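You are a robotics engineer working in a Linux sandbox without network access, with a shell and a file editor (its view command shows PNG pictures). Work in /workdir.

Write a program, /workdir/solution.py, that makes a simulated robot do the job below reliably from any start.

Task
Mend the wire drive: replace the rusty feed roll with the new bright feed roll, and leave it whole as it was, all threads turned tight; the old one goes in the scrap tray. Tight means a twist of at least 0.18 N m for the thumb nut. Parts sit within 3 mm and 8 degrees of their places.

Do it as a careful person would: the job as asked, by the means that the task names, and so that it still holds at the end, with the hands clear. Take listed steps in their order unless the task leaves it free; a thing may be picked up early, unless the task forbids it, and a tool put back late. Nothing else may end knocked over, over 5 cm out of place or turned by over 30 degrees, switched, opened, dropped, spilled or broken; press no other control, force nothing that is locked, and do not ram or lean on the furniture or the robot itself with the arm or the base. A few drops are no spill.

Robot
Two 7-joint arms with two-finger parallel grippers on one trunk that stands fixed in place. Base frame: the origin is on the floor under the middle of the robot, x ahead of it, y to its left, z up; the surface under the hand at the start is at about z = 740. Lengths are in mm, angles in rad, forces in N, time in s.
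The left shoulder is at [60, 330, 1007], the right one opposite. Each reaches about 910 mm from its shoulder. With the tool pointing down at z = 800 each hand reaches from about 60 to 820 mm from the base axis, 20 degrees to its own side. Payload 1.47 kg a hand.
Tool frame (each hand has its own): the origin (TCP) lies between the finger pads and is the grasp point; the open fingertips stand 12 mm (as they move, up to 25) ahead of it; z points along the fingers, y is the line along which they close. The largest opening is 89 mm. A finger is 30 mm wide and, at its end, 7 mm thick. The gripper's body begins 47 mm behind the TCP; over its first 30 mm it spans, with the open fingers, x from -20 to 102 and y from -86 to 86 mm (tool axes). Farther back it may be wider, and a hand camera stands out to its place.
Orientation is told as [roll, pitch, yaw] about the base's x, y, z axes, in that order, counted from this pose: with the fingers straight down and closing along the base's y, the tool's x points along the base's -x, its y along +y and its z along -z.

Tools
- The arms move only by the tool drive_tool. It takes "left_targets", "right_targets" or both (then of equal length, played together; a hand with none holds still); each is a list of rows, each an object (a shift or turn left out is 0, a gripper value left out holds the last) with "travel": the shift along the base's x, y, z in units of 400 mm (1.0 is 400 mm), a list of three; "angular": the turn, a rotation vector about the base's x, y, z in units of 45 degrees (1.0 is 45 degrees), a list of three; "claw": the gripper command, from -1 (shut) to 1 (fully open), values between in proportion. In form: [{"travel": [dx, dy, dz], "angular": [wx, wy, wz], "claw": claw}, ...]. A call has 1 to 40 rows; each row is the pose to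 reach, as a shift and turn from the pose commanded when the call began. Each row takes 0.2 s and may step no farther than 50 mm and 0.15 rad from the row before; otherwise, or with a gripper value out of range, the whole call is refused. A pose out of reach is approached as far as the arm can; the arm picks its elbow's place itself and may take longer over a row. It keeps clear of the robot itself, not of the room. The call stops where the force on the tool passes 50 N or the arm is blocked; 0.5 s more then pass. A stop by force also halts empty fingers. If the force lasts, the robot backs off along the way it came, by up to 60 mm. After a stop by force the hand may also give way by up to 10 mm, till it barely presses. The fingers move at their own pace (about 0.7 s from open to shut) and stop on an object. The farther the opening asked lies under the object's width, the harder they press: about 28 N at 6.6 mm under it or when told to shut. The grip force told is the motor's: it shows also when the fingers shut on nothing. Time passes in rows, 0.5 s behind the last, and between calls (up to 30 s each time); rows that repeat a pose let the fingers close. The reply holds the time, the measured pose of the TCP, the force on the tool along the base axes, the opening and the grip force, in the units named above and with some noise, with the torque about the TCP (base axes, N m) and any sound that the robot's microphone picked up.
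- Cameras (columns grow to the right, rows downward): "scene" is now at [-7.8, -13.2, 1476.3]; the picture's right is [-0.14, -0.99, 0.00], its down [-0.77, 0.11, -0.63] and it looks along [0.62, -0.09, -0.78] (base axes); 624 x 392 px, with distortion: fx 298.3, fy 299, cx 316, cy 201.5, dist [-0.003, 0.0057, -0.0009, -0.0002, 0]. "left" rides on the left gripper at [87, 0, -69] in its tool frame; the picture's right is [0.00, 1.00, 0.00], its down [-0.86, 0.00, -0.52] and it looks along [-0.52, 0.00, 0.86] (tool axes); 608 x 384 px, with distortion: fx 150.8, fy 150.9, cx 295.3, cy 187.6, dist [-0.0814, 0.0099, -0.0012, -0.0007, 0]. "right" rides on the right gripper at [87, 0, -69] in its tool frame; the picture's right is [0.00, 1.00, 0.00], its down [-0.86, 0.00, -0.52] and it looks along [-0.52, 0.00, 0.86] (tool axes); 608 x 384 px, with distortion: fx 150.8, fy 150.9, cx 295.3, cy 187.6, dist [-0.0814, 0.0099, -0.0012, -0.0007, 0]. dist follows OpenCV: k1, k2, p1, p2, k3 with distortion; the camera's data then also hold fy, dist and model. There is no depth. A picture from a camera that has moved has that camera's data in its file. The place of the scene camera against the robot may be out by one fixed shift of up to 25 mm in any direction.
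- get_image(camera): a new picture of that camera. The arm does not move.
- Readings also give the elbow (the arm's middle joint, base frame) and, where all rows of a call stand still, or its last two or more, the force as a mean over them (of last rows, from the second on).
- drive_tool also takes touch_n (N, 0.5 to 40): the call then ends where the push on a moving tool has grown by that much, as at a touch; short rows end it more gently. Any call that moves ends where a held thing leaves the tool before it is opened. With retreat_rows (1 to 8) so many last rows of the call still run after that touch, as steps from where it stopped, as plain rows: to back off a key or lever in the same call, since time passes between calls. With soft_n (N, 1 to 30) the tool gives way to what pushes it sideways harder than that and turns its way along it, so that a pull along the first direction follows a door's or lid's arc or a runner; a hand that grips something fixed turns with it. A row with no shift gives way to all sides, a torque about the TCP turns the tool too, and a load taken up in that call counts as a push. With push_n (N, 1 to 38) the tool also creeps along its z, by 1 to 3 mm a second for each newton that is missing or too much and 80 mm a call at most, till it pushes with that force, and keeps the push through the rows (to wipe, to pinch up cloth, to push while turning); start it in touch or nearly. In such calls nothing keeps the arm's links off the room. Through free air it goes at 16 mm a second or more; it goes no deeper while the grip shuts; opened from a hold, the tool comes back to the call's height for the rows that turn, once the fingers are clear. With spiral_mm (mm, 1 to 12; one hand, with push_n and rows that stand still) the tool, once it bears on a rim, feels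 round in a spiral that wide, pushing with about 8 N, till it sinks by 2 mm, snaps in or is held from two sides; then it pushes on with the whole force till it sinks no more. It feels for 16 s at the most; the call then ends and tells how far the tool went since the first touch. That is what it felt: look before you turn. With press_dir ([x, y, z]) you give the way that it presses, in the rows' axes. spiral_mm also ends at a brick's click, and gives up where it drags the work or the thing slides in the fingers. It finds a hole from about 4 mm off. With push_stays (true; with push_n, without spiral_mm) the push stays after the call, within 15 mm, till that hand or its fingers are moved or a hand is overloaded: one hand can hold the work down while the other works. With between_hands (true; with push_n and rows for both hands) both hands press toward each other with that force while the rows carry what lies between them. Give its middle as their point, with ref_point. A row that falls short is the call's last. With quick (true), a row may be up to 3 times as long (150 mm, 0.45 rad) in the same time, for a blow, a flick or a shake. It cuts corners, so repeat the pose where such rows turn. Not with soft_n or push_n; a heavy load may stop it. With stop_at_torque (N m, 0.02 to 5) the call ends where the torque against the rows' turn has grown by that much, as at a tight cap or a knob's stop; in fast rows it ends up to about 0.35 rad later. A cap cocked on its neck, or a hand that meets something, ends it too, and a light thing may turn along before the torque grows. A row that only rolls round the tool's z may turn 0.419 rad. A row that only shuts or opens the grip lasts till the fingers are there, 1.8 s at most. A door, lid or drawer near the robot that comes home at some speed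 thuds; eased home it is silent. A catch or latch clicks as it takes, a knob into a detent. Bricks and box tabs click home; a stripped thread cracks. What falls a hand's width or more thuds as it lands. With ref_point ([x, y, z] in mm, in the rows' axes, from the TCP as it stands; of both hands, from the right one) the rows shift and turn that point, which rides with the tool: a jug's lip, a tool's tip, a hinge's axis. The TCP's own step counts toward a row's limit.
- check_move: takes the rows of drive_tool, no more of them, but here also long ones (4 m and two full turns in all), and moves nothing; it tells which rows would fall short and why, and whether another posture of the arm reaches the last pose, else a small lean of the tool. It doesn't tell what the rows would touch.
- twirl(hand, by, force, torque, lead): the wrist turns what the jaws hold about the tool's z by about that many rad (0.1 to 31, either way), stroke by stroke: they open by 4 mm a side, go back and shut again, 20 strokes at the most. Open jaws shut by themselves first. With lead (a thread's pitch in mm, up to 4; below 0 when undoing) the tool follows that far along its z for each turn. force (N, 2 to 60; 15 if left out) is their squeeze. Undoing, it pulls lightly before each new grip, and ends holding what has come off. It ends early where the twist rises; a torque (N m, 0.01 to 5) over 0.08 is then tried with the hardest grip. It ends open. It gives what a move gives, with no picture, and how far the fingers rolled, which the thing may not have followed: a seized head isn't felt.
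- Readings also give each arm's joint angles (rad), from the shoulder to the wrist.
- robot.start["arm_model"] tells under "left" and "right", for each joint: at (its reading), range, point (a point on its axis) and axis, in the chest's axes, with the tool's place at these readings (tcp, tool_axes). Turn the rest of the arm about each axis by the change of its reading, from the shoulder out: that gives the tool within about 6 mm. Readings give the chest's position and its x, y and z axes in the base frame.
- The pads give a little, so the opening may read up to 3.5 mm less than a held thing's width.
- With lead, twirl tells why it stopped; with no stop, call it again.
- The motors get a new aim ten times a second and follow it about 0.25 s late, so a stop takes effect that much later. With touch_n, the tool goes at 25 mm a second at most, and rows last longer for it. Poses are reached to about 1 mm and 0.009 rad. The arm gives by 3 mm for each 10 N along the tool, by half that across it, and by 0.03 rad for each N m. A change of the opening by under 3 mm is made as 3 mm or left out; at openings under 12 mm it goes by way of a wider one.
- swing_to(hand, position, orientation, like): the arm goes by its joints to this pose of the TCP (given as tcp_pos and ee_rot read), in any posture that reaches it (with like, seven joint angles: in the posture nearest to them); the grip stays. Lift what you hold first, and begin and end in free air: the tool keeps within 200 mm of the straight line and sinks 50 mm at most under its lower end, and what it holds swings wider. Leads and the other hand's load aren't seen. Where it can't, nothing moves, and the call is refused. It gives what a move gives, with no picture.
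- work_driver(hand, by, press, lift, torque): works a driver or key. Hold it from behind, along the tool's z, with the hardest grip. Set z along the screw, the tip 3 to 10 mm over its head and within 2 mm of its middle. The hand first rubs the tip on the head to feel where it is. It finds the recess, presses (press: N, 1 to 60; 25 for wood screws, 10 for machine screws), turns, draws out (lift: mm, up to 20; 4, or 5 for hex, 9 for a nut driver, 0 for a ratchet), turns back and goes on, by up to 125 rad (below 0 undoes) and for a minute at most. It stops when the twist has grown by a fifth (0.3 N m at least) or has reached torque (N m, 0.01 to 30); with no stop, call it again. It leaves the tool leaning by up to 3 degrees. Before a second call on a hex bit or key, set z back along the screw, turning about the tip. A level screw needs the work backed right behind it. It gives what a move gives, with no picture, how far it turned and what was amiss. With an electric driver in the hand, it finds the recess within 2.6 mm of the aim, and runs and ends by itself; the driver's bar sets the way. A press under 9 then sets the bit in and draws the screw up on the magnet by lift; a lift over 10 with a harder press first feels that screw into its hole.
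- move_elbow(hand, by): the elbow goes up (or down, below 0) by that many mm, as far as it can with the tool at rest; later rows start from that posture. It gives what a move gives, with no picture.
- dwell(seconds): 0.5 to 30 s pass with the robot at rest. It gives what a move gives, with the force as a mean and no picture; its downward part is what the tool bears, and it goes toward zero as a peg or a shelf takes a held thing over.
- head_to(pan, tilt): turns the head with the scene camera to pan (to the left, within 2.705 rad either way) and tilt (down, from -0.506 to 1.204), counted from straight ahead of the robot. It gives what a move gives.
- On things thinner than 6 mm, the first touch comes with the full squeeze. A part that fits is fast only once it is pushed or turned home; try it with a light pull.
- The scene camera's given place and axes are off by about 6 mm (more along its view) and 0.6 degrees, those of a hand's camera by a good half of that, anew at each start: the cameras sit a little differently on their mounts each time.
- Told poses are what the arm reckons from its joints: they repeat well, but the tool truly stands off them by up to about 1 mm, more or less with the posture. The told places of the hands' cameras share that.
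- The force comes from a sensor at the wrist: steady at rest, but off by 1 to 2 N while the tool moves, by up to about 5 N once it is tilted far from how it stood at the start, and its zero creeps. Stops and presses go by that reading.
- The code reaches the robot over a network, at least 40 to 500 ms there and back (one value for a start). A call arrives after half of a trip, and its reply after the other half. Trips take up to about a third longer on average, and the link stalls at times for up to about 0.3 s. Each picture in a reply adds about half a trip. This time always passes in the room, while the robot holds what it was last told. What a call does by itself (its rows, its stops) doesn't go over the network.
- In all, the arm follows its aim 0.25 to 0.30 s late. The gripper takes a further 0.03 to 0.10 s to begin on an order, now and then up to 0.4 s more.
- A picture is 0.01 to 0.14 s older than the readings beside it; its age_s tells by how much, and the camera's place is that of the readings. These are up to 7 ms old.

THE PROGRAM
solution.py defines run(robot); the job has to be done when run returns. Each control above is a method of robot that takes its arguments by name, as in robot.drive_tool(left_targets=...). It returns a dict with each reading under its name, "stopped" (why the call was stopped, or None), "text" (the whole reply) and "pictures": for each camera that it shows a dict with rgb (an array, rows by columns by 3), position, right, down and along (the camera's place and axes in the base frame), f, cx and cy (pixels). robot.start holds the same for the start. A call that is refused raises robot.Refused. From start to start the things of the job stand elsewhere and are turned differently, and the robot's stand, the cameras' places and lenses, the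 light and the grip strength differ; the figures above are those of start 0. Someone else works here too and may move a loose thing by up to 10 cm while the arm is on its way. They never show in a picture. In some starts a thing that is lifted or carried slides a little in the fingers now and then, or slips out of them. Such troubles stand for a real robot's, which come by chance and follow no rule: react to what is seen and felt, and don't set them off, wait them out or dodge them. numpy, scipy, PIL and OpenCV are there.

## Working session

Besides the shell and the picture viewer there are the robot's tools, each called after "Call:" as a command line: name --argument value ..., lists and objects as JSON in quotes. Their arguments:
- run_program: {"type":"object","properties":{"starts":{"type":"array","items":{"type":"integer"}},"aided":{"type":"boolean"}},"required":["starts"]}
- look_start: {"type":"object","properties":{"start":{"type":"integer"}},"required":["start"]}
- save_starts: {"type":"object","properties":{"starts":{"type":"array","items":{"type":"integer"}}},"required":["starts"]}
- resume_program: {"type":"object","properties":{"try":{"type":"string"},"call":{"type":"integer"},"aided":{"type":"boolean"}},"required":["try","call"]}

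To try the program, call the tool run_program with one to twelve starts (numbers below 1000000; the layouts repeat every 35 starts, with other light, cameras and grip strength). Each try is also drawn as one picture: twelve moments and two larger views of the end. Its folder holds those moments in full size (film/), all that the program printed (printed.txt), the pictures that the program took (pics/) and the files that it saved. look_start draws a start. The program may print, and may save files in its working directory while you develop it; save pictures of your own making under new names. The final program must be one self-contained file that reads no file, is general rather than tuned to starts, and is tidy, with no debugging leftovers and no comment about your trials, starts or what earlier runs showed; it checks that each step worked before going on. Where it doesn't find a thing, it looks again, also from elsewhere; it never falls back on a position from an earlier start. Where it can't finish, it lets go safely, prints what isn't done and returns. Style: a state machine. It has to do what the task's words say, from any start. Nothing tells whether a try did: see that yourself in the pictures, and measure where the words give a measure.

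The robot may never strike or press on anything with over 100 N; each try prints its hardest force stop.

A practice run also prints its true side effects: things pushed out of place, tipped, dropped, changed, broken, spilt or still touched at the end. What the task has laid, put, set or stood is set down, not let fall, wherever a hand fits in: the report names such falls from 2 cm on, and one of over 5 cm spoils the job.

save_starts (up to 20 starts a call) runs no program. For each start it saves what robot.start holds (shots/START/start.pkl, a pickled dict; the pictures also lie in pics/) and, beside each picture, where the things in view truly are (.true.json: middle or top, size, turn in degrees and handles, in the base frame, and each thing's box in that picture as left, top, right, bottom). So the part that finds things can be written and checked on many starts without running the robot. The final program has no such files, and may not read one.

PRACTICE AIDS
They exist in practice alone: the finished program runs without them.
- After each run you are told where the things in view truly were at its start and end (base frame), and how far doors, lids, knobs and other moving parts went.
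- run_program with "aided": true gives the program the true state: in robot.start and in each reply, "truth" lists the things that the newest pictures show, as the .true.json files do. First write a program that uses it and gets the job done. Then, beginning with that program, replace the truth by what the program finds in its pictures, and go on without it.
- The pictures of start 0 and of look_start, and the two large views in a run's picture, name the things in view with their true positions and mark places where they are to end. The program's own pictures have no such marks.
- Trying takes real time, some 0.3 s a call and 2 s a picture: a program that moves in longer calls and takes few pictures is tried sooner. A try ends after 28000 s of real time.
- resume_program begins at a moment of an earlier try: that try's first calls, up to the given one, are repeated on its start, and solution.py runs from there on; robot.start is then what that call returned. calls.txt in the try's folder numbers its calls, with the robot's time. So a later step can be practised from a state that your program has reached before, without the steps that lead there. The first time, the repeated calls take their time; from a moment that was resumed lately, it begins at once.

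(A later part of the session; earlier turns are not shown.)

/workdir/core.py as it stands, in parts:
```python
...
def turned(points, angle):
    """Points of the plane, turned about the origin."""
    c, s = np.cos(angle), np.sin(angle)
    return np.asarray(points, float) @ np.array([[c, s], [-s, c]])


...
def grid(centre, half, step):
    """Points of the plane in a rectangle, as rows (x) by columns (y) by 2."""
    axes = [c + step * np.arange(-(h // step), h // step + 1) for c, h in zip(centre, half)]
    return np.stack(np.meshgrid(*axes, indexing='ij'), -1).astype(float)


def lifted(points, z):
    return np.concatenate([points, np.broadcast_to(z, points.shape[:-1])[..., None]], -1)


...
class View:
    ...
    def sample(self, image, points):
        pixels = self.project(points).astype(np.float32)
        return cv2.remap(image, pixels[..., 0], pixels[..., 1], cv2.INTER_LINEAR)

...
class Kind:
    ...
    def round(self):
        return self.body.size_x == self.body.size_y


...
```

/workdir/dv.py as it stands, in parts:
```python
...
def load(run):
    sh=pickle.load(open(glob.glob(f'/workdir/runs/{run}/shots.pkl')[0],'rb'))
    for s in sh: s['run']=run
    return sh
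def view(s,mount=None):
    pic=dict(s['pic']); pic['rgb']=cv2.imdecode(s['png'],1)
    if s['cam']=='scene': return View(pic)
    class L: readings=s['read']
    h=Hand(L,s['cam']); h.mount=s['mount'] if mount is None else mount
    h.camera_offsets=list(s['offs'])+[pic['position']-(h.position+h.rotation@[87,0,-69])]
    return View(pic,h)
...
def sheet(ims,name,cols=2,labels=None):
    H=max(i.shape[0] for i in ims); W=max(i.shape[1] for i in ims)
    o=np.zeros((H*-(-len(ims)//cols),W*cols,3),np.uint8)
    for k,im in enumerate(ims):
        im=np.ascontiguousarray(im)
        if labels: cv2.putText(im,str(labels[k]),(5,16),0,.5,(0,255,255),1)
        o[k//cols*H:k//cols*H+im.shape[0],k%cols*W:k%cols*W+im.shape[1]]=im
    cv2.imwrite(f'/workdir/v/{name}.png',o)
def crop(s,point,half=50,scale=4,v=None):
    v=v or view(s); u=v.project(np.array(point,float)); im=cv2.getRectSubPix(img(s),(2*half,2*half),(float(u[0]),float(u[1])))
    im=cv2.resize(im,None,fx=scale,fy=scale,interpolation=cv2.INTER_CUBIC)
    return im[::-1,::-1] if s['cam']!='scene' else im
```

Call:
run_program --starts '[70,71,72,73,74,75,76,77,78,79,80,81]' --aided true

```text
start 70: the program ran to its end; ended at 309 s after 184 calls; force stops 0; side effects: none; picture: runs/021_start70/film.png
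truly, at the start (base frame, mm): bright feed roll middle [618.0, 83.0, 817.0], turned -90.0 degrees; bright feed roll middle [487.0, 140.0, 747.0], turned -28.0 degrees; axle bridge middle [618.0, 50.0, 841.0], turned -90.0 degrees; thumb nut middle [618.0, 83.0, 853.0], turned -90.0 degrees; thumb nut middle [618.0, 17.0, 853.0], turned -90.0 degrees; finger guard middle [610.0, 50.0, 865.0], turned -90.0 degrees; rusty feed roll middle [618.0, 17.0, 817.0], turned -90.0 degrees; scrap top [588.0, -210.0, 744.0], turned -90.0 degrees; scrap tray middle [588.0, -210.0, 755.0], turned -90.0 degrees
truly, at the end (base frame, mm): bright feed roll middle [618.0, 83.0, 817.0], turned -90.0 degrees; brass spacer middle [618.0, 83.0, 830.0], turned -90.0 degrees; bright feed roll middle [487.0, 140.0, 747.0], turned -28.0 degrees; brass spacer middle [618.0, 17.0, 830.0], turned -90.0 degrees; axle bridge middle [587.0, 55.0, 812.0], turned -96.0 degrees; thumb nut middle [572.0, 93.0, 759.0], turned -146.0 degrees; thumb nut middle [553.0, 50.0, 784.0], turned 143.0 degrees; finger guard middle [528.0, 51.0, 765.0], turned -89.0 degrees; rusty feed roll middle [618.0, 17.0, 817.0], turned -90.0 degrees; scrap top [588.0, -210.0, 744.0], turned -90.0 degrees; leaflet middle [853.0, -32.0, 873.0], turned -94.0 degrees; scrap tray middle [588.0, -210.0, 755.0], turned -90.0 degrees
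guard -104m [-87, 1, 25] 0; nut -9 [-44, 43, 20] 54; nut -12m [-65, 0, 44] 90; bridge -51m [-31, 5, 72] 90; left: 0

start 71: the program ran to its end; ended at 422 s after 226 calls; force stops 0; side effects: none; picture: runs/021_start71/film.png
truly, at the start (base frame, mm): bright feed roll middle [668.0, 133.0, 817.0], turned -90.0 degrees; bright feed roll middle [485.0, 234.0, 747.0], turned 111.0 degrees; axle bridge middle [668.0, 100.0, 841.0], turned -90.0 degrees; thumb nut middle [668.0, 133.0, 853.0], turned -90.0 degrees; thumb nut middle [668.0, 67.0, 853.0], turned -90.0 degrees; finger guard middle [660.0, 100.0, 865.0], turned -90.0 degrees; rusty feed roll middle [668.0, 67.0, 817.0], turned -90.0 degrees; scrap top [638.0, -160.0, 744.0], turned -90.0 degrees
truly, at the end (base frame, mm): bright feed roll middle [668.0, 133.0, 817.0], turned -90.0 degrees; brass spacer middle [668.0, 133.0, 830.0], turned -90.0 degrees; bright feed roll middle [485.0, 234.0, 747.0], turned 111.0 degrees; brass spacer middle [527.0, 68.0, 755.0], turned -90.0 degrees; axle bridge middle [526.0, 86.0, 744.0], turned -90.0 degrees; thumb nut middle [537.0, 154.0, 750.0], turned -89.0 degrees; thumb nut middle [701.0, 77.0, 807.0], turned -22.0 degrees; finger guard middle [569.0, 97.0, 763.0], turned -91.0 degrees; rusty feed roll middle [625.0, 67.0, 807.0], turned -90.0 degrees; scrap top [638.0, -160.0, 744.0], turned -90.0 degrees; scrap tray middle [638.0, -160.0, 755.0], turned -90.0 degrees; leaflet middle [913.0, 101.0, 873.0], turned -89.0 degrees
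guard -51m [-78, -1, 25] 0; nut -89m [-73, 33, 37] 0; nut -3m [35, -23, 67] 180; bridge -16 [-134, -14, 8] 16; spacer -11 [-141, -32, 15] 0; rusty -21m [-43, -33, 67] 0; left: 0

start 72: the program ran to its end; ended at 397 s after 218 calls; force stops 0; side effects: none; picture: runs/021_start72/film.png
truly, at the start (base frame, mm): bright feed roll middle [668.0, 83.0, 817.0], turned -90.0 degrees; bright feed roll middle [504.0, 161.0, 747.0], turned 137.0 degrees; axle bridge middle [668.0, 50.0, 841.0], turned -90.0 degrees; thumb nut middle [668.0, 83.0, 853.0], turned -90.0 degrees; thumb nut middle [668.0, 17.0, 853.0], turned -90.0 degrees; finger guard middle [660.0, 50.0, 865.0], turned -90.0 degrees; rusty feed roll middle [668.0, 17.0, 817.0], turned -90.0 degrees; scrap top [638.0, -210.0, 744.0], turned -90.0 degrees; scrap tray middle [638.0, -210.0, 755.0], turned -90.0 degrees
truly, at the end (base frame, mm): bright feed roll middle [668.0, 83.0, 817.0], turned -90.0 degrees; brass spacer middle [667.0, 83.0, 830.0], turned -90.0 degrees; bright feed roll middle [504.0, 161.0, 747.0], turned 137.0 degrees; brass spacer middle [592.0, -133.0, 746.0], turned 125.0 degrees; thumb nut middle [401.0, 163.0, 747.0], turned -142.0 degrees; thumb nut middle [626.0, 19.0, 760.0], turned -77.0 degrees; finger guard middle [560.0, 51.0, 763.0], turned -89.0 degrees; rusty feed roll middle [501.0, 120.0, 758.0], turned -78.0 degrees; scrap top [638.0, -210.0, 744.0], turned -90.0 degrees; scrap tray middle [638.0, -210.0, 755.0], turned -90.0 degrees; leaflet middle [887.0, 18.0, 873.0], turned -89.0 degrees
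guard -101m [-84, 1, 25] 0; nut -46m [-266, 113, 7] 0; nut -35m [-50, -32, 37] 35; bridge -13m [119, -2, 13] 104; spacer -70 [-69, -60, 36] 180; rusty -13m [-167, 70, 18] 90; left: 0

start 73: the program ran to its end; ended at 369 s after 232 calls; force stops 10, the hardest at 60 N; side effects: wd drive is still touched; picture: runs/021_start73/film.png
truly, at the start (base frame, mm): bright feed roll middle [668.0, -17.0, 817.0], turned -90.0 degrees; bright feed roll middle [528.0, -116.0, 747.0], turned -73.0 degrees; axle bridge middle [668.0, -50.0, 841.0], turned -90.0 degrees; thumb nut middle [668.0, -17.0, 853.0], turned -90.0 degrees; thumb nut middle [668.0, -83.0, 853.0], turned -90.0 degrees; finger guard middle [660.0, -50.0, 865.0], turned -90.0 degrees; rusty feed roll middle [668.0, -83.0, 817.0], turned -90.0 degrees; scrap top [638.0, -310.0, 744.0], turned -90.0 degrees; scrap tray middle [638.0, -310.0, 755.0], turned -90.0 degrees
truly, at the end (base frame, mm): bright feed roll middle [668.0, -17.0, 817.0], turned -90.0 degrees; brass spacer middle [668.0, -17.0, 830.0], turned -90.0 degrees; bright feed roll middle [528.0, -117.0, 747.0], turned -73.0 degrees; brass spacer middle [568.0, -132.0, 749.0], turned -177.0 degrees; axle bridge middle [540.0, -24.0, 744.0], turned -97.0 degrees; thumb nut middle [499.0, -34.0, 747.0], turned 132.0 degrees; thumb nut middle [713.0, -71.0, 807.0], turned -84.0 degrees; finger guard middle [492.0, -68.0, 763.0], turned -95.0 degrees; rusty feed roll middle [668.0, -83.0, 817.0], turned -90.0 degrees; scrap top [638.0, -310.0, 744.0], turned -90.0 degrees; scrap tray middle [638.0, -310.0, 755.0], turned -90.0 degrees; leaflet middle [909.0, 58.0, 873.0], turned -89.0 degrees
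guard -120m [-174, -19, 23] 47; nut -56m [-163, 13, 7] 0; nut -10m [45, -22, 67] 180; bridge -58m [-128, 25, 4] 0; spacer -4 [-100, -83, 9] 90; !! 206 take_off the rusty roll has left the fingers
!! 208 search the right arm was stopped: stopped in row 2 (right hand): the force on the tool passed its limit at 50 N (the readings are from after the stop); the commanded pose is now the measured one
!! 211 search the right arm was stopped: stopped in row 2 (right hand): the force on the tool passed its limit at 60 N (the readings are from after the stop); the commanded pose is now the measured one
!! 214 search the right arm was stopped: stopped in row 2 (right hand): the force on the tool passed its limit at 59 N (the readings are from after the stop); the commanded pose is now the measured one
!! 217 search the right arm was stopped: stopped in row 2 (right hand): the force on the tool passed its limit at 59 N (the readings are from after the stop); the commanded pose is now the measured one
!! 220 search the right arm was stopped: stopped in row 2 (right hand): the force on the tool passed its limit at 58 N (the readings are from after the stop); the commanded pose is now the measured one
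!! 223 search the right arm was stopped: stopped in row 2 (right hand): the force on the tool passed its limit at 58 N (the readings are from after the stop); the commanded pose is now the measured one
!! 226 search the right arm was stopped: stopped in row 2 (right hand): the force on the tool passed its limit at 56 N (the readings are from after the stop); the commanded pose is now the measured one
!! 228 finish the right arm was stopped: stopped in row 2 (right hand): the force on the tool passed its limit at 54 N (the readings are from after the stop); the commanded pose is now the measured one
!! 230 finish the right arm was stopped: stopped in row 2 (right hand): the force on the tool passed its limit at 56 N (the readings are from after the stop); the commanded pose is now the measured one
!! 232 finish the right arm was stopped: stopped in row 2 (right hand): the force on the tool passed its limit at 55 N (the readings are from after the stop); the commanded pose is now the measured one
left: 7

start 74: the program ran to its end; ended at 420 s after 220 calls; force stops 0; side effects: wd rusty was dropped, not set down; picture: runs/021_start74/film.png
truly, at the start (base frame, mm): bright feed roll middle [618.0, 33.0, 817.0], turned -90.0 degrees; bright feed roll middle [535.0, 220.0, 747.0], turned -179.0 degrees; axle bridge middle [618.0, 0.0, 841.0], turned -90.0 degrees; thumb nut middle [618.0, 33.0, 853.0], turned -90.0 degrees; thumb nut middle [618.0, -33.0, 853.0], turned -90.0 degrees; finger guard middle [610.0, 0.0, 865.0], turned -90.0 degrees; rusty feed roll middle [618.0, -33.0, 817.0], turned -90.0 degrees; scrap top [588.0, -260.0, 744.0], turned -90.0 degrees
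truly, at the end (base frame, mm): bright feed roll middle [618.0, 33.0, 817.0], turned -90.0 degrees; brass spacer middle [618.0, 33.0, 830.0], turned -90.0 degrees; bright feed roll middle [535.0, 220.0, 747.0], turned -179.0 degrees; axle bridge middle [558.0, -5.0, 749.0], turned -83.0 degrees; thumb nut middle [525.0, 34.0, 747.0], turned -141.0 degrees; thumb nut middle [484.0, 37.0, 747.0], turned 170.0 degrees; finger guard middle [472.0, 2.0, 763.0], turned -88.0 degrees; rusty feed roll middle [515.0, -57.0, 747.0], turned -32.0 degrees; scrap top [588.0, -260.0, 744.0], turned -90.0 degrees; scrap tray middle [588.0, -260.0, 755.0], turned -90.0 degrees; leaflet middle [843.0, -63.0, 873.0], turned -86.0 degrees
guard -96 [-130, 0, 23] 47; nut -94 [-94, 33, 7] 0; nut -17m [-88, -20, 7] 0; bridge -36m [-58, -9, 10] 165; spacer -11m [30, -48, 66] 0; rusty -36m [-103, -57, 7] 0; left: 0

start 75: the program ran to its end; ended at 347 s after 190 calls; force stops 0; side effects: none; picture: runs/021_start75/film.png
truly, at the start (base frame, mm): bright feed roll middle [618.0, 133.0, 817.0], turned -90.0 degrees; bright feed roll middle [586.0, 296.0, 747.0], turned -141.0 degrees; axle bridge middle [618.0, 100.0, 841.0], turned -90.0 degrees; thumb nut middle [618.0, 133.0, 853.0], turned -90.0 degrees; thumb nut middle [618.0, 67.0, 853.0], turned -90.0 degrees; finger guard middle [610.0, 100.0, 865.0], turned -90.0 degrees; rusty feed roll middle [618.0, 67.0, 817.0], turned -90.0 degrees; scrap top [588.0, -160.0, 744.0], turned -90.0 degrees; scrap tray middle [588.0, -160.0, 755.0], turned -90.0 degrees
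truly, at the end (base frame, mm): bright feed roll middle [618.0, 133.0, 817.0], turned -90.0 degrees; brass spacer middle [618.0, 133.0, 830.0], turned -90.0 degrees; bright feed roll middle [586.0, 296.0, 747.0], turned -141.0 degrees; brass spacer middle [618.0, 67.0, 830.0], turned -90.0 degrees; axle bridge middle [657.0, 122.0, 804.0], turned -70.0 degrees; thumb nut middle [580.0, 134.0, 807.0], turned -134.0 degrees; thumb nut middle [540.0, 67.0, 747.0], turned -127.0 degrees; finger guard middle [508.0, 104.0, 763.0], turned -99.0 degrees; rusty feed roll middle [618.0, 67.0, 817.0], turned -90.0 degrees; scrap top [588.0, -160.0, 744.0], turned -90.0 degrees; leaflet middle [857.0, 40.0, 873.0], turned -91.0 degrees; scrap tray middle [588.0, -160.0, 755.0], turned -90.0 degrees
guard -50 [-110, 4, 23] 47; nut -62m [-38, 34, 67] 0; nut -78 [-78, -33, 7] 0; bridge -22m [39, 22, 64] 180; left: 0

start 76: the program ran to its end; ended at 281 s after 168 calls; force stops 0; side effects: none; picture: runs/021_start76/film.png
truly, at the start (base frame, mm): bright feed roll middle [618.0, 83.0, 817.0], turned -90.0 degrees; bright feed roll middle [434.0, 241.0, 747.0], turned -123.0 degrees; axle bridge middle [618.0, 50.0, 841.0], turned -90.0 degrees; thumb nut middle [618.0, 83.0, 853.0], turned -90.0 degrees; thumb nut middle [618.0, 17.0, 853.0], turned -90.0 degrees; finger guard middle [610.0, 50.0, 865.0], turned -90.0 degrees; rusty feed roll middle [618.0, 17.0, 817.0], turned -90.0 degrees; scrap top [588.0, -210.0, 744.0], turned -90.0 degrees
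truly, at the end (base frame, mm): bright feed roll middle [618.0, 83.0, 817.0], turned -90.0 degrees; bright feed roll middle [434.0, 241.0, 747.0], turned -123.0 degrees; axle bridge middle [618.0, 50.0, 841.0], turned -90.0 degrees; thumb nut middle [518.0, 84.0, 771.0], turned -76.0 degrees; thumb nut middle [618.0, 17.0, 860.0], turned -139.0 degrees; finger guard middle [521.0, 55.0, 765.0], turned -99.0 degrees; rusty feed roll middle [618.0, 17.0, 817.0], turned -90.0 degrees; scrap top [588.0, -210.0, 744.0], turned -90.0 degrees; leaflet middle [854.0, 44.0, 873.0], turned -84.0 degrees; scrap tray middle [588.0, -210.0, 755.0], turned -90.0 degrees
guard -39m [-96, 5, 25] 180; nut -100 [-99, 34, 31] 0; nut -23m [0, -33, 120] 0; left: 0

start 77: the program ran to its end; ended at 377 s after 228 calls; force stops 0; side effects: wd rusty was dropped, not set down; picture: runs/021_start77/film.png
truly, at the start (base frame, mm): bright feed roll middle [668.0, 83.0, 817.0], turned -90.0 degrees; bright feed roll middle [684.0, 318.0, 747.0], turned 57.0 degrees; axle bridge middle [668.0, 50.0, 841.0], turned -90.0 degrees; thumb nut middle [668.0, 83.0, 853.0], turned -90.0 degrees; thumb nut middle [668.0, 17.0, 853.0], turned -90.0 degrees; finger guard middle [660.0, 50.0, 865.0], turned -90.0 degrees; rusty feed roll middle [668.0, 17.0, 817.0], turned -90.0 degrees; scrap top [638.0, -210.0, 744.0], turned -90.0 degrees
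truly, at the end (base frame, mm): bright feed roll middle [668.0, 83.0, 817.0], turned -90.0 degrees; brass spacer middle [668.0, 83.0, 830.0], turned -90.0 degrees; bright feed roll middle [684.0, 318.0, 747.0], turned 57.0 degrees; brass spacer middle [590.0, 18.0, 746.0], turned -90.0 degrees; axle bridge middle [571.0, 43.0, 744.0], turned -96.0 degrees; thumb nut middle [574.0, 104.0, 747.0], turned -158.0 degrees; thumb nut middle [599.0, 68.0, 747.0], turned -140.0 degrees; finger guard middle [515.0, 57.0, 765.0], turned -130.0 degrees; rusty feed roll middle [558.0, 17.0, 756.0], turned -69.0 degrees; scrap top [638.0, -210.0, 744.0], turned -90.0 degrees; scrap tray middle [638.0, -210.0, 755.0], turned -90.0 degrees; leaflet middle [891.0, -30.0, 873.0], turned -91.0 degrees
guard -60 [-145, 6, 25] 180; nut -25 [-97, 42, 7] 0; nut -23 [-70, 43, 13] 90; bridge -28 [-97, -8, 4] 180; spacer -53 [-78, -33, 6] 180; rusty -56 [-110, -34, 16] 0; left: 0

start 78: the program ran to its end; ended at 377 s after 226 calls; force stops 0; side effects: wd rusty was dropped, not set down; picture: runs/021_start78/film.png
truly, at the start (base frame, mm): bright feed roll middle [618.0, 133.0, 817.0], turned -90.0 degrees; bright feed roll middle [430.0, 257.0, 747.0], turned -45.0 degrees; axle bridge middle [618.0, 100.0, 841.0], turned -90.0 degrees; thumb nut middle [618.0, 133.0, 853.0], turned -90.0 degrees; thumb nut middle [618.0, 67.0, 853.0], turned -90.0 degrees; finger guard middle [610.0, 100.0, 865.0], turned -90.0 degrees; rusty feed roll middle [618.0, 67.0, 817.0], turned -90.0 degrees; scrap top [588.0, -160.0, 744.0], turned -90.0 degrees
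truly, at the end (base frame, mm): bright feed roll middle [618.0, 133.0, 817.0], turned -90.0 degrees; brass spacer middle [618.0, 133.0, 830.0], turned -90.0 degrees; bright feed roll middle [430.0, 257.0, 747.0], turned -45.0 degrees; brass spacer middle [553.0, 8.0, 746.0], turned 118.0 degrees; axle bridge middle [537.0, 115.0, 744.0], turned -83.0 degrees; thumb nut middle [578.0, 134.0, 807.0], turned -129.0 degrees; thumb nut middle [467.0, 91.0, 747.0], turned 29.0 degrees; finger guard middle [495.0, 103.0, 763.0], turned -92.0 degrees; rusty feed roll middle [534.0, 29.0, 753.0], turned 167.0 degrees; scrap top [588.0, -160.0, 744.0], turned -90.0 degrees; scrap tray middle [588.0, -160.0, 755.0], turned -90.0 degrees; leaflet middle [853.0, 188.0, 873.0], turned -85.0 degrees
guard -103 [-111, 1, 25] 0; nut -18m [-39, 35, 67] 0; nut -29m [-151, -8, 7] 180; bridge -76m [-84, 1, 11] 145; spacer -7 [-65, -84, 6] 0; rusty -43m [-84, -70, 13] 160; left: 0

start 79: the program ran to its end; ended at 420 s after 226 calls; force stops 0; side effects: wd rusty was dropped, not set down; picture: runs/021_start79/film.png
truly, at the start (base frame, mm): bright feed roll middle [668.0, 83.0, 817.0], turned -90.0 degrees; bright feed roll middle [594.0, 242.0, 747.0], turned 78.0 degrees; axle bridge middle [668.0, 50.0, 841.0], turned -90.0 degrees; thumb nut middle [668.0, 83.0, 853.0], turned -90.0 degrees; thumb nut middle [668.0, 17.0, 853.0], turned -90.0 degrees; finger guard middle [660.0, 50.0, 865.0], turned -90.0 degrees; rusty feed roll middle [668.0, 17.0, 817.0], turned -90.0 degrees; scrap top [638.0, -210.0, 744.0], turned -90.0 degrees; scrap tray middle [638.0, -210.0, 755.0], turned -90.0 degrees
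truly, at the end (base frame, mm): bright feed roll middle [668.0, 83.0, 817.0], turned -90.0 degrees; brass spacer middle [668.0, 83.0, 830.0], turned -90.0 degrees; bright feed roll middle [594.0, 242.0, 747.0], turned 78.0 degrees; brass spacer middle [598.0, 24.0, 749.0], turned -102.0 degrees; axle bridge middle [615.0, 50.0, 758.0], turned -103.0 degrees; thumb nut middle [592.0, 61.0, 753.0], turned 91.0 degrees; thumb nut middle [593.0, -1.0, 747.0], turned -113.0 degrees; finger guard middle [553.0, 55.0, 766.0], turned -89.0 degrees; rusty feed roll middle [629.0, 13.0, 764.0], turned -59.0 degrees; scrap top [638.0, -210.0, 744.0], turned -90.0 degrees; scrap tray middle [638.0, -210.0, 755.0], turned -90.0 degrees; leaflet middle [900.0, 87.0, 873.0], turned -83.0 degrees
guard -116 [-122, 4, 25] 0; nut -7 [-82, 3, 14] 88; nut -83 [-75, -48, 7] 180; bridge -4 [-89, -3, 32] 5; spacer -105m [-137, -32, 36] 0; rusty -92 [-38, -36, 24] 90; left: 0

start 80: the program ran to its end; ended at 417 s after 212 calls; force stops 0; side effects: wd rusty was dropped, not set down; picture: runs/021_start80/film.png
truly, at the start (base frame, mm): bright feed roll middle [668.0, -67.0, 817.0], turned -90.0 degrees; bright feed roll middle [675.0, 124.0, 747.0], turned -139.0 degrees; axle bridge middle [668.0, -100.0, 841.0], turned -90.0 degrees; thumb nut middle [668.0, -67.0, 853.0], turned -90.0 degrees; thumb nut middle [668.0, -133.0, 853.0], turned -90.0 degrees; finger guard middle [660.0, -100.0, 865.0], turned -90.0 degrees; rusty feed roll middle [668.0, -133.0, 817.0], turned -90.0 degrees; scrap top [638.0, -360.0, 744.0], turned -90.0 degrees; scrap tray middle [638.0, -360.0, 755.0], turned -90.0 degrees
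truly, at the end (base frame, mm): bright feed roll middle [668.0, -67.0, 817.0], turned -90.0 degrees; brass spacer middle [667.0, -67.0, 830.0], turned -90.0 degrees; bright feed roll middle [675.0, 124.0, 747.0], turned -139.0 degrees; brass spacer middle [592.0, -130.0, 746.0], turned -149.0 degrees; axle bridge middle [812.0, -189.0, 753.0], turned 95.0 degrees; thumb nut middle [481.0, -81.0, 747.0], turned -53.0 degrees; thumb nut middle [571.0, -165.0, 754.0], turned 54.0 degrees; finger guard middle [551.0, -100.0, 763.0], turned -92.0 degrees; rusty feed roll middle [562.0, -102.0, 747.0], turned -88.0 degrees; scrap top [638.0, -360.0, 744.0], turned -90.0 degrees; scrap tray middle [638.0, -360.0, 755.0], turned -90.0 degrees; leaflet middle [903.0, -110.0, 873.0], turned -85.0 degrees
guard -50m [-108, -1, 23] 47; nut -27m [-186, 17, 7] 0; nut -87m [-78, -50, 7] 0; bridge -12m [145, -91, 13] 59; spacer -17m [-42, -35, 66] 0; rusty -23m [-105, -4, 7] 180; left: 0

start 81: the program ran to its end; ended at 416 s after 235 calls; force stops 0; side effects: wd rusty was dropped, not set down; picture: runs/021_start81/film.png
truly, at the start (base frame, mm): bright feed roll middle [618.0, 83.0, 817.0], turned -90.0 degrees; bright feed roll middle [469.0, 103.0, 747.0], turned -97.0 degrees; axle bridge middle [618.0, 50.0, 841.0], turned -90.0 degrees; thumb nut middle [618.0, 83.0, 853.0], turned -90.0 degrees; thumb nut middle [618.0, 17.0, 853.0], turned -90.0 degrees; finger guard middle [610.0, 50.0, 865.0], turned -90.0 degrees; rusty feed roll middle [618.0, 17.0, 817.0], turned -90.0 degrees; scrap top [588.0, -210.0, 744.0], turned -90.0 degrees; scrap tray middle [588.0, -210.0, 755.0], turned -90.0 degrees
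truly, at the end (base frame, mm): bright feed roll middle [618.0, 83.0, 817.0], turned -90.0 degrees; brass spacer middle [618.0, 83.0, 830.0], turned -90.0 degrees; bright feed roll middle [467.0, 104.0, 747.0], turned -98.0 degrees; brass spacer middle [491.0, 12.0, 750.0], turned -79.0 degrees; axle bridge middle [463.0, 58.0, 744.0], turned -135.0 degrees; thumb nut middle [499.0, 120.0, 750.0], turned -70.0 degrees; thumb nut middle [424.0, 13.0, 747.0], turned -71.0 degrees; finger guard middle [522.0, 49.0, 764.0], turned -97.0 degrees; rusty feed roll middle [487.0, 40.0, 752.0], turned -85.0 degrees; scrap top [588.0, -210.0, 744.0], turned -90.0 degrees; scrap tray middle [588.0, -210.0, 755.0], turned -90.0 degrees; leaflet middle [853.0, -1.0, 873.0], turned -89.0 degrees
!! 14 survey the pictures of the drive do not agree
guard -128m [-75, -3, 25] 180; nut -63 [-62, 34, 31] 0; nut -27m [-194, -38, 7] 0; bridge -80m [-124, 3, 10] 28; spacer -55m [-116, -32, 18] 40; rusty -16m [-131, -11, 12] 18; left: 0
```

```bash
cd /workdir; cat > t14.py <<'E'
from dv import *
import sys
def cases(runs='021_*'):
    out=[]
    for r in sorted(glob.glob('runs/'+runs)):
        sh=load(r.split('/')[1]); cur=None
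        for i,s in enumerate(sh):
            if 'target' in s:
                if cur is None or cur['t']['centre']!=s['target']['centre']: cur=dict(run=r[-2:],t=s['target'],shots=[],first=sh[i-1]); out.append(cur)
                cur['shots'].append(s)
    return out
if __name__=='__main__':
    C=cases(); ims=[];lab=[]
    for k,c in enumerate(C):
        t=c['t']; d=np.array(t['centre'])-[*c['shots'][0]['drive'][:2],740]
        if 'guard' not in t['name'] and (d[2]>60 or (20<t['tilt'])):
            ims.append(crop(c['shots'][1],t['centre'],33,3)); lab.append('%d %d %d'%(k,d[2],t['tilt']))
    sheet(ims,'a',7,lab); print(len(C),len(ims))
E
python3 t14.py
```

```text
62 29
```

View /workdir/v/a.png

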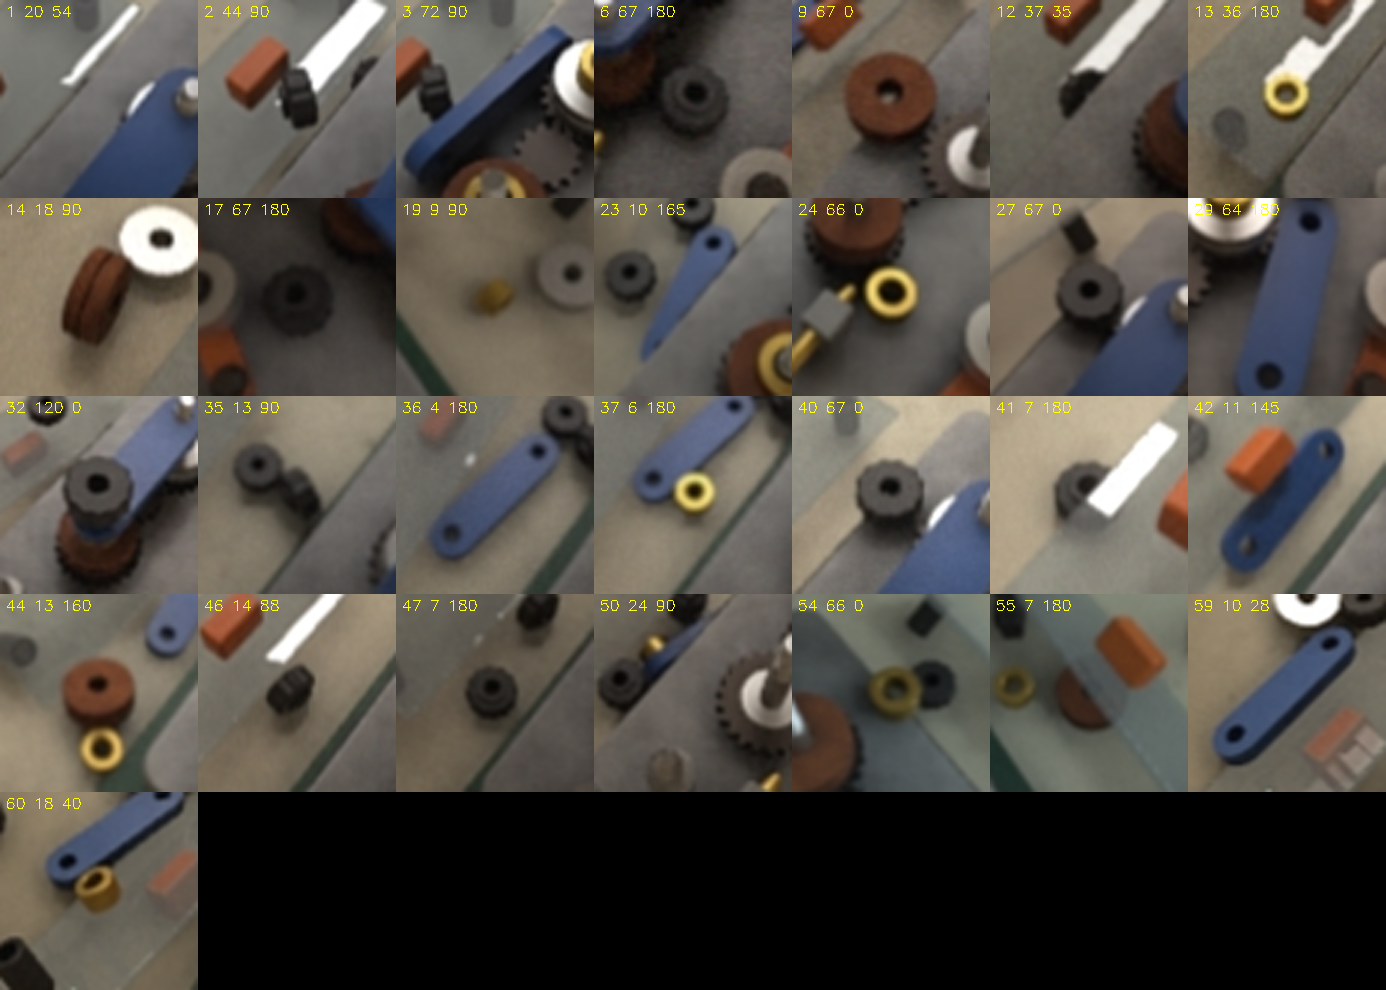

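```bash
cd /workdir; cat > t15.py <<'E'
from t14 import *
C=cases()
def ortho(s,z,centre,half,sc=3):
    v=view(s); d=s['drive']; g=grid(centre,half,1/sc)[::-1,::-1]; P=lifted(d[:2]+turned(g,d[2]),TABLE+z)
    im=v.sample(img(s),P); im=np.clip((im/255.)**0.7*290,0,255).astype(np.uint8)
    for x in range(-200,200,20):
        i=int((centre[0]+half[0]-x)*sc)
        if 0<=i<im.shape[0]: im[i,::4]=(0,255,255); cv2.putText(im,str(x),(2,i-2),0,.4,(0,255,255),1)
    for y in range(-200,200,20):
        i=int((centre[1]+half[1]-y)*sc)
        if 0<=i<im.shape[1]: im[::4,i]=(0,255,255); cv2.putText(im,str(y),(i+2,12),0,.4,(0,255,255),1)
    return im
if __name__=='__main__':
    c=C[24]; print([ (view(s).eye-[*s['drive'][:2],740]).round() for s in c['shots']])
    sheet([ortho(s,77,(25,0),(85,112)) for s in c['shots']],'a',2)
E
python3 t15.py
```

```text
[array([ -68., -102.,  235.]), array([  54., -117.,  234.]), array([ 68.,   6., 234.]), array([-54.,  19., 234.])]
```

View /workdir/v/a.png

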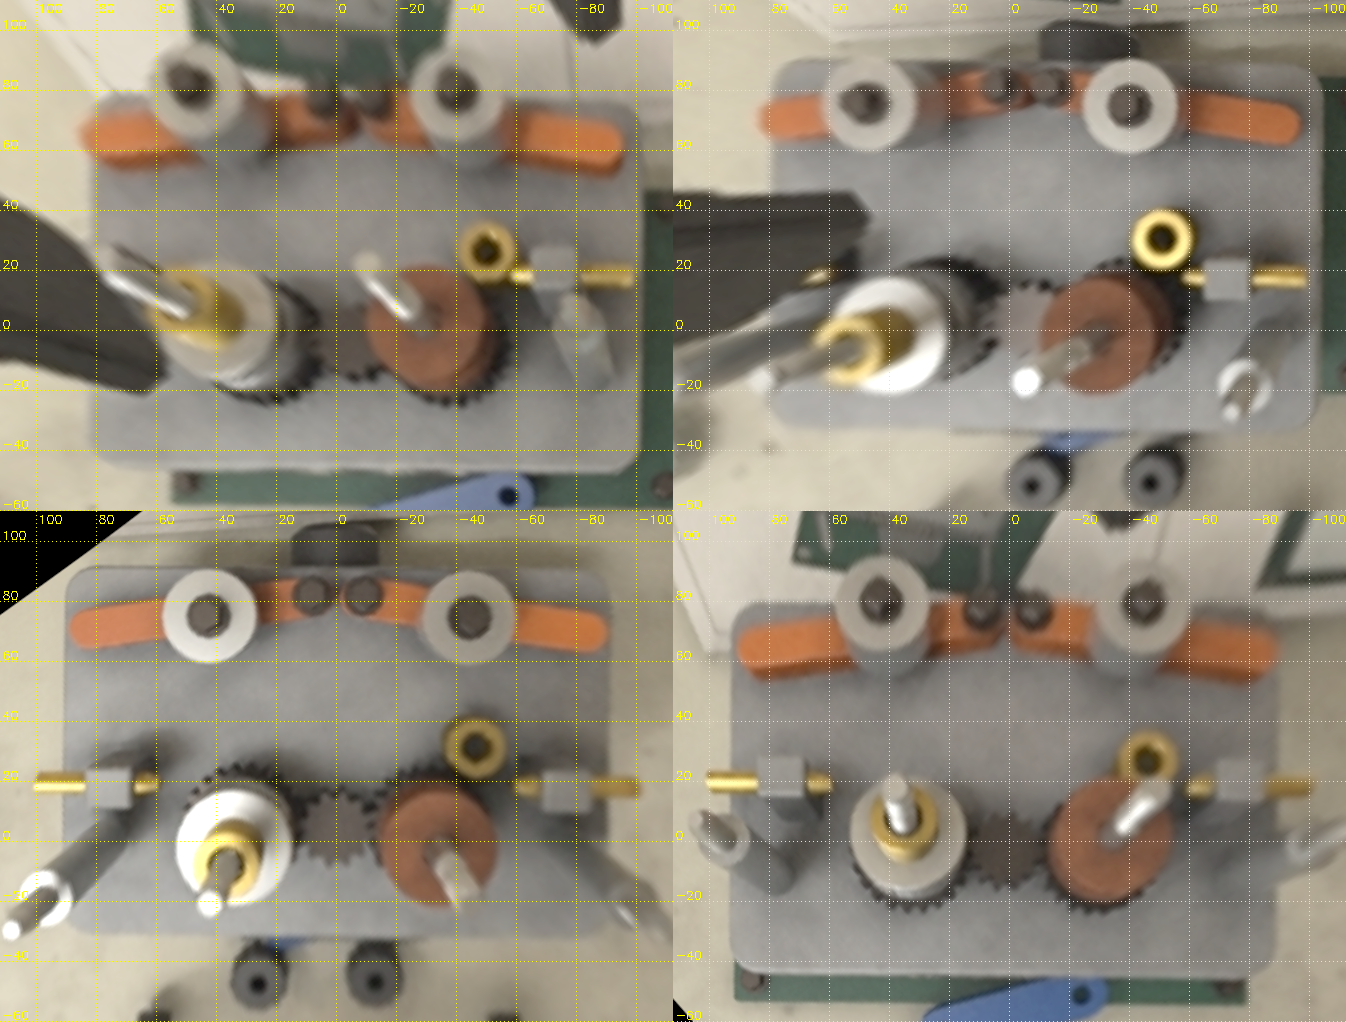

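```bash
cd /workdir; cat > t16.py <<'E'
from t14 import *
C=cases(); ims=[];lab=[]
G=[(k,c) for k,c in enumerate(C) if 'guard' in c['t']['name']]
print([(k,c['t']['tilt']) for k,c in G])
for tilt in (0,47,180):
    for k,c in [g for g in G if g[1]['t']['tilt']==tilt][1:3]:
        t=c['t']; 
        for s in c['shots'][0:4:2]+c['shots'][3:]:
            v=view(s); g=grid((0,0),(50,110),0.5)[::-1,::-1]; P=lifted(np.array(t['centre'][:2])+turned(g,np.radians(t['yaw']+90)),TABLE+{0:14,47:15,180:45}[tilt])
            im=v.sample(img(s),P); im[100,::6]=255; im[::6,220+168]=255;im[::6,220-168]=255
            ims.append(im); lab.append('%d %d'%(k,tilt))
sheet(ims,'a',3,lab)
E
python3 t16.py
```

```text
[(0, 0), (4, 0), (10, 0), (15, 47), (20, 47), (26, 47), (30, 180), (33, 180), (39, 0), (45, 0), (51, 47), (56, 180)]
```

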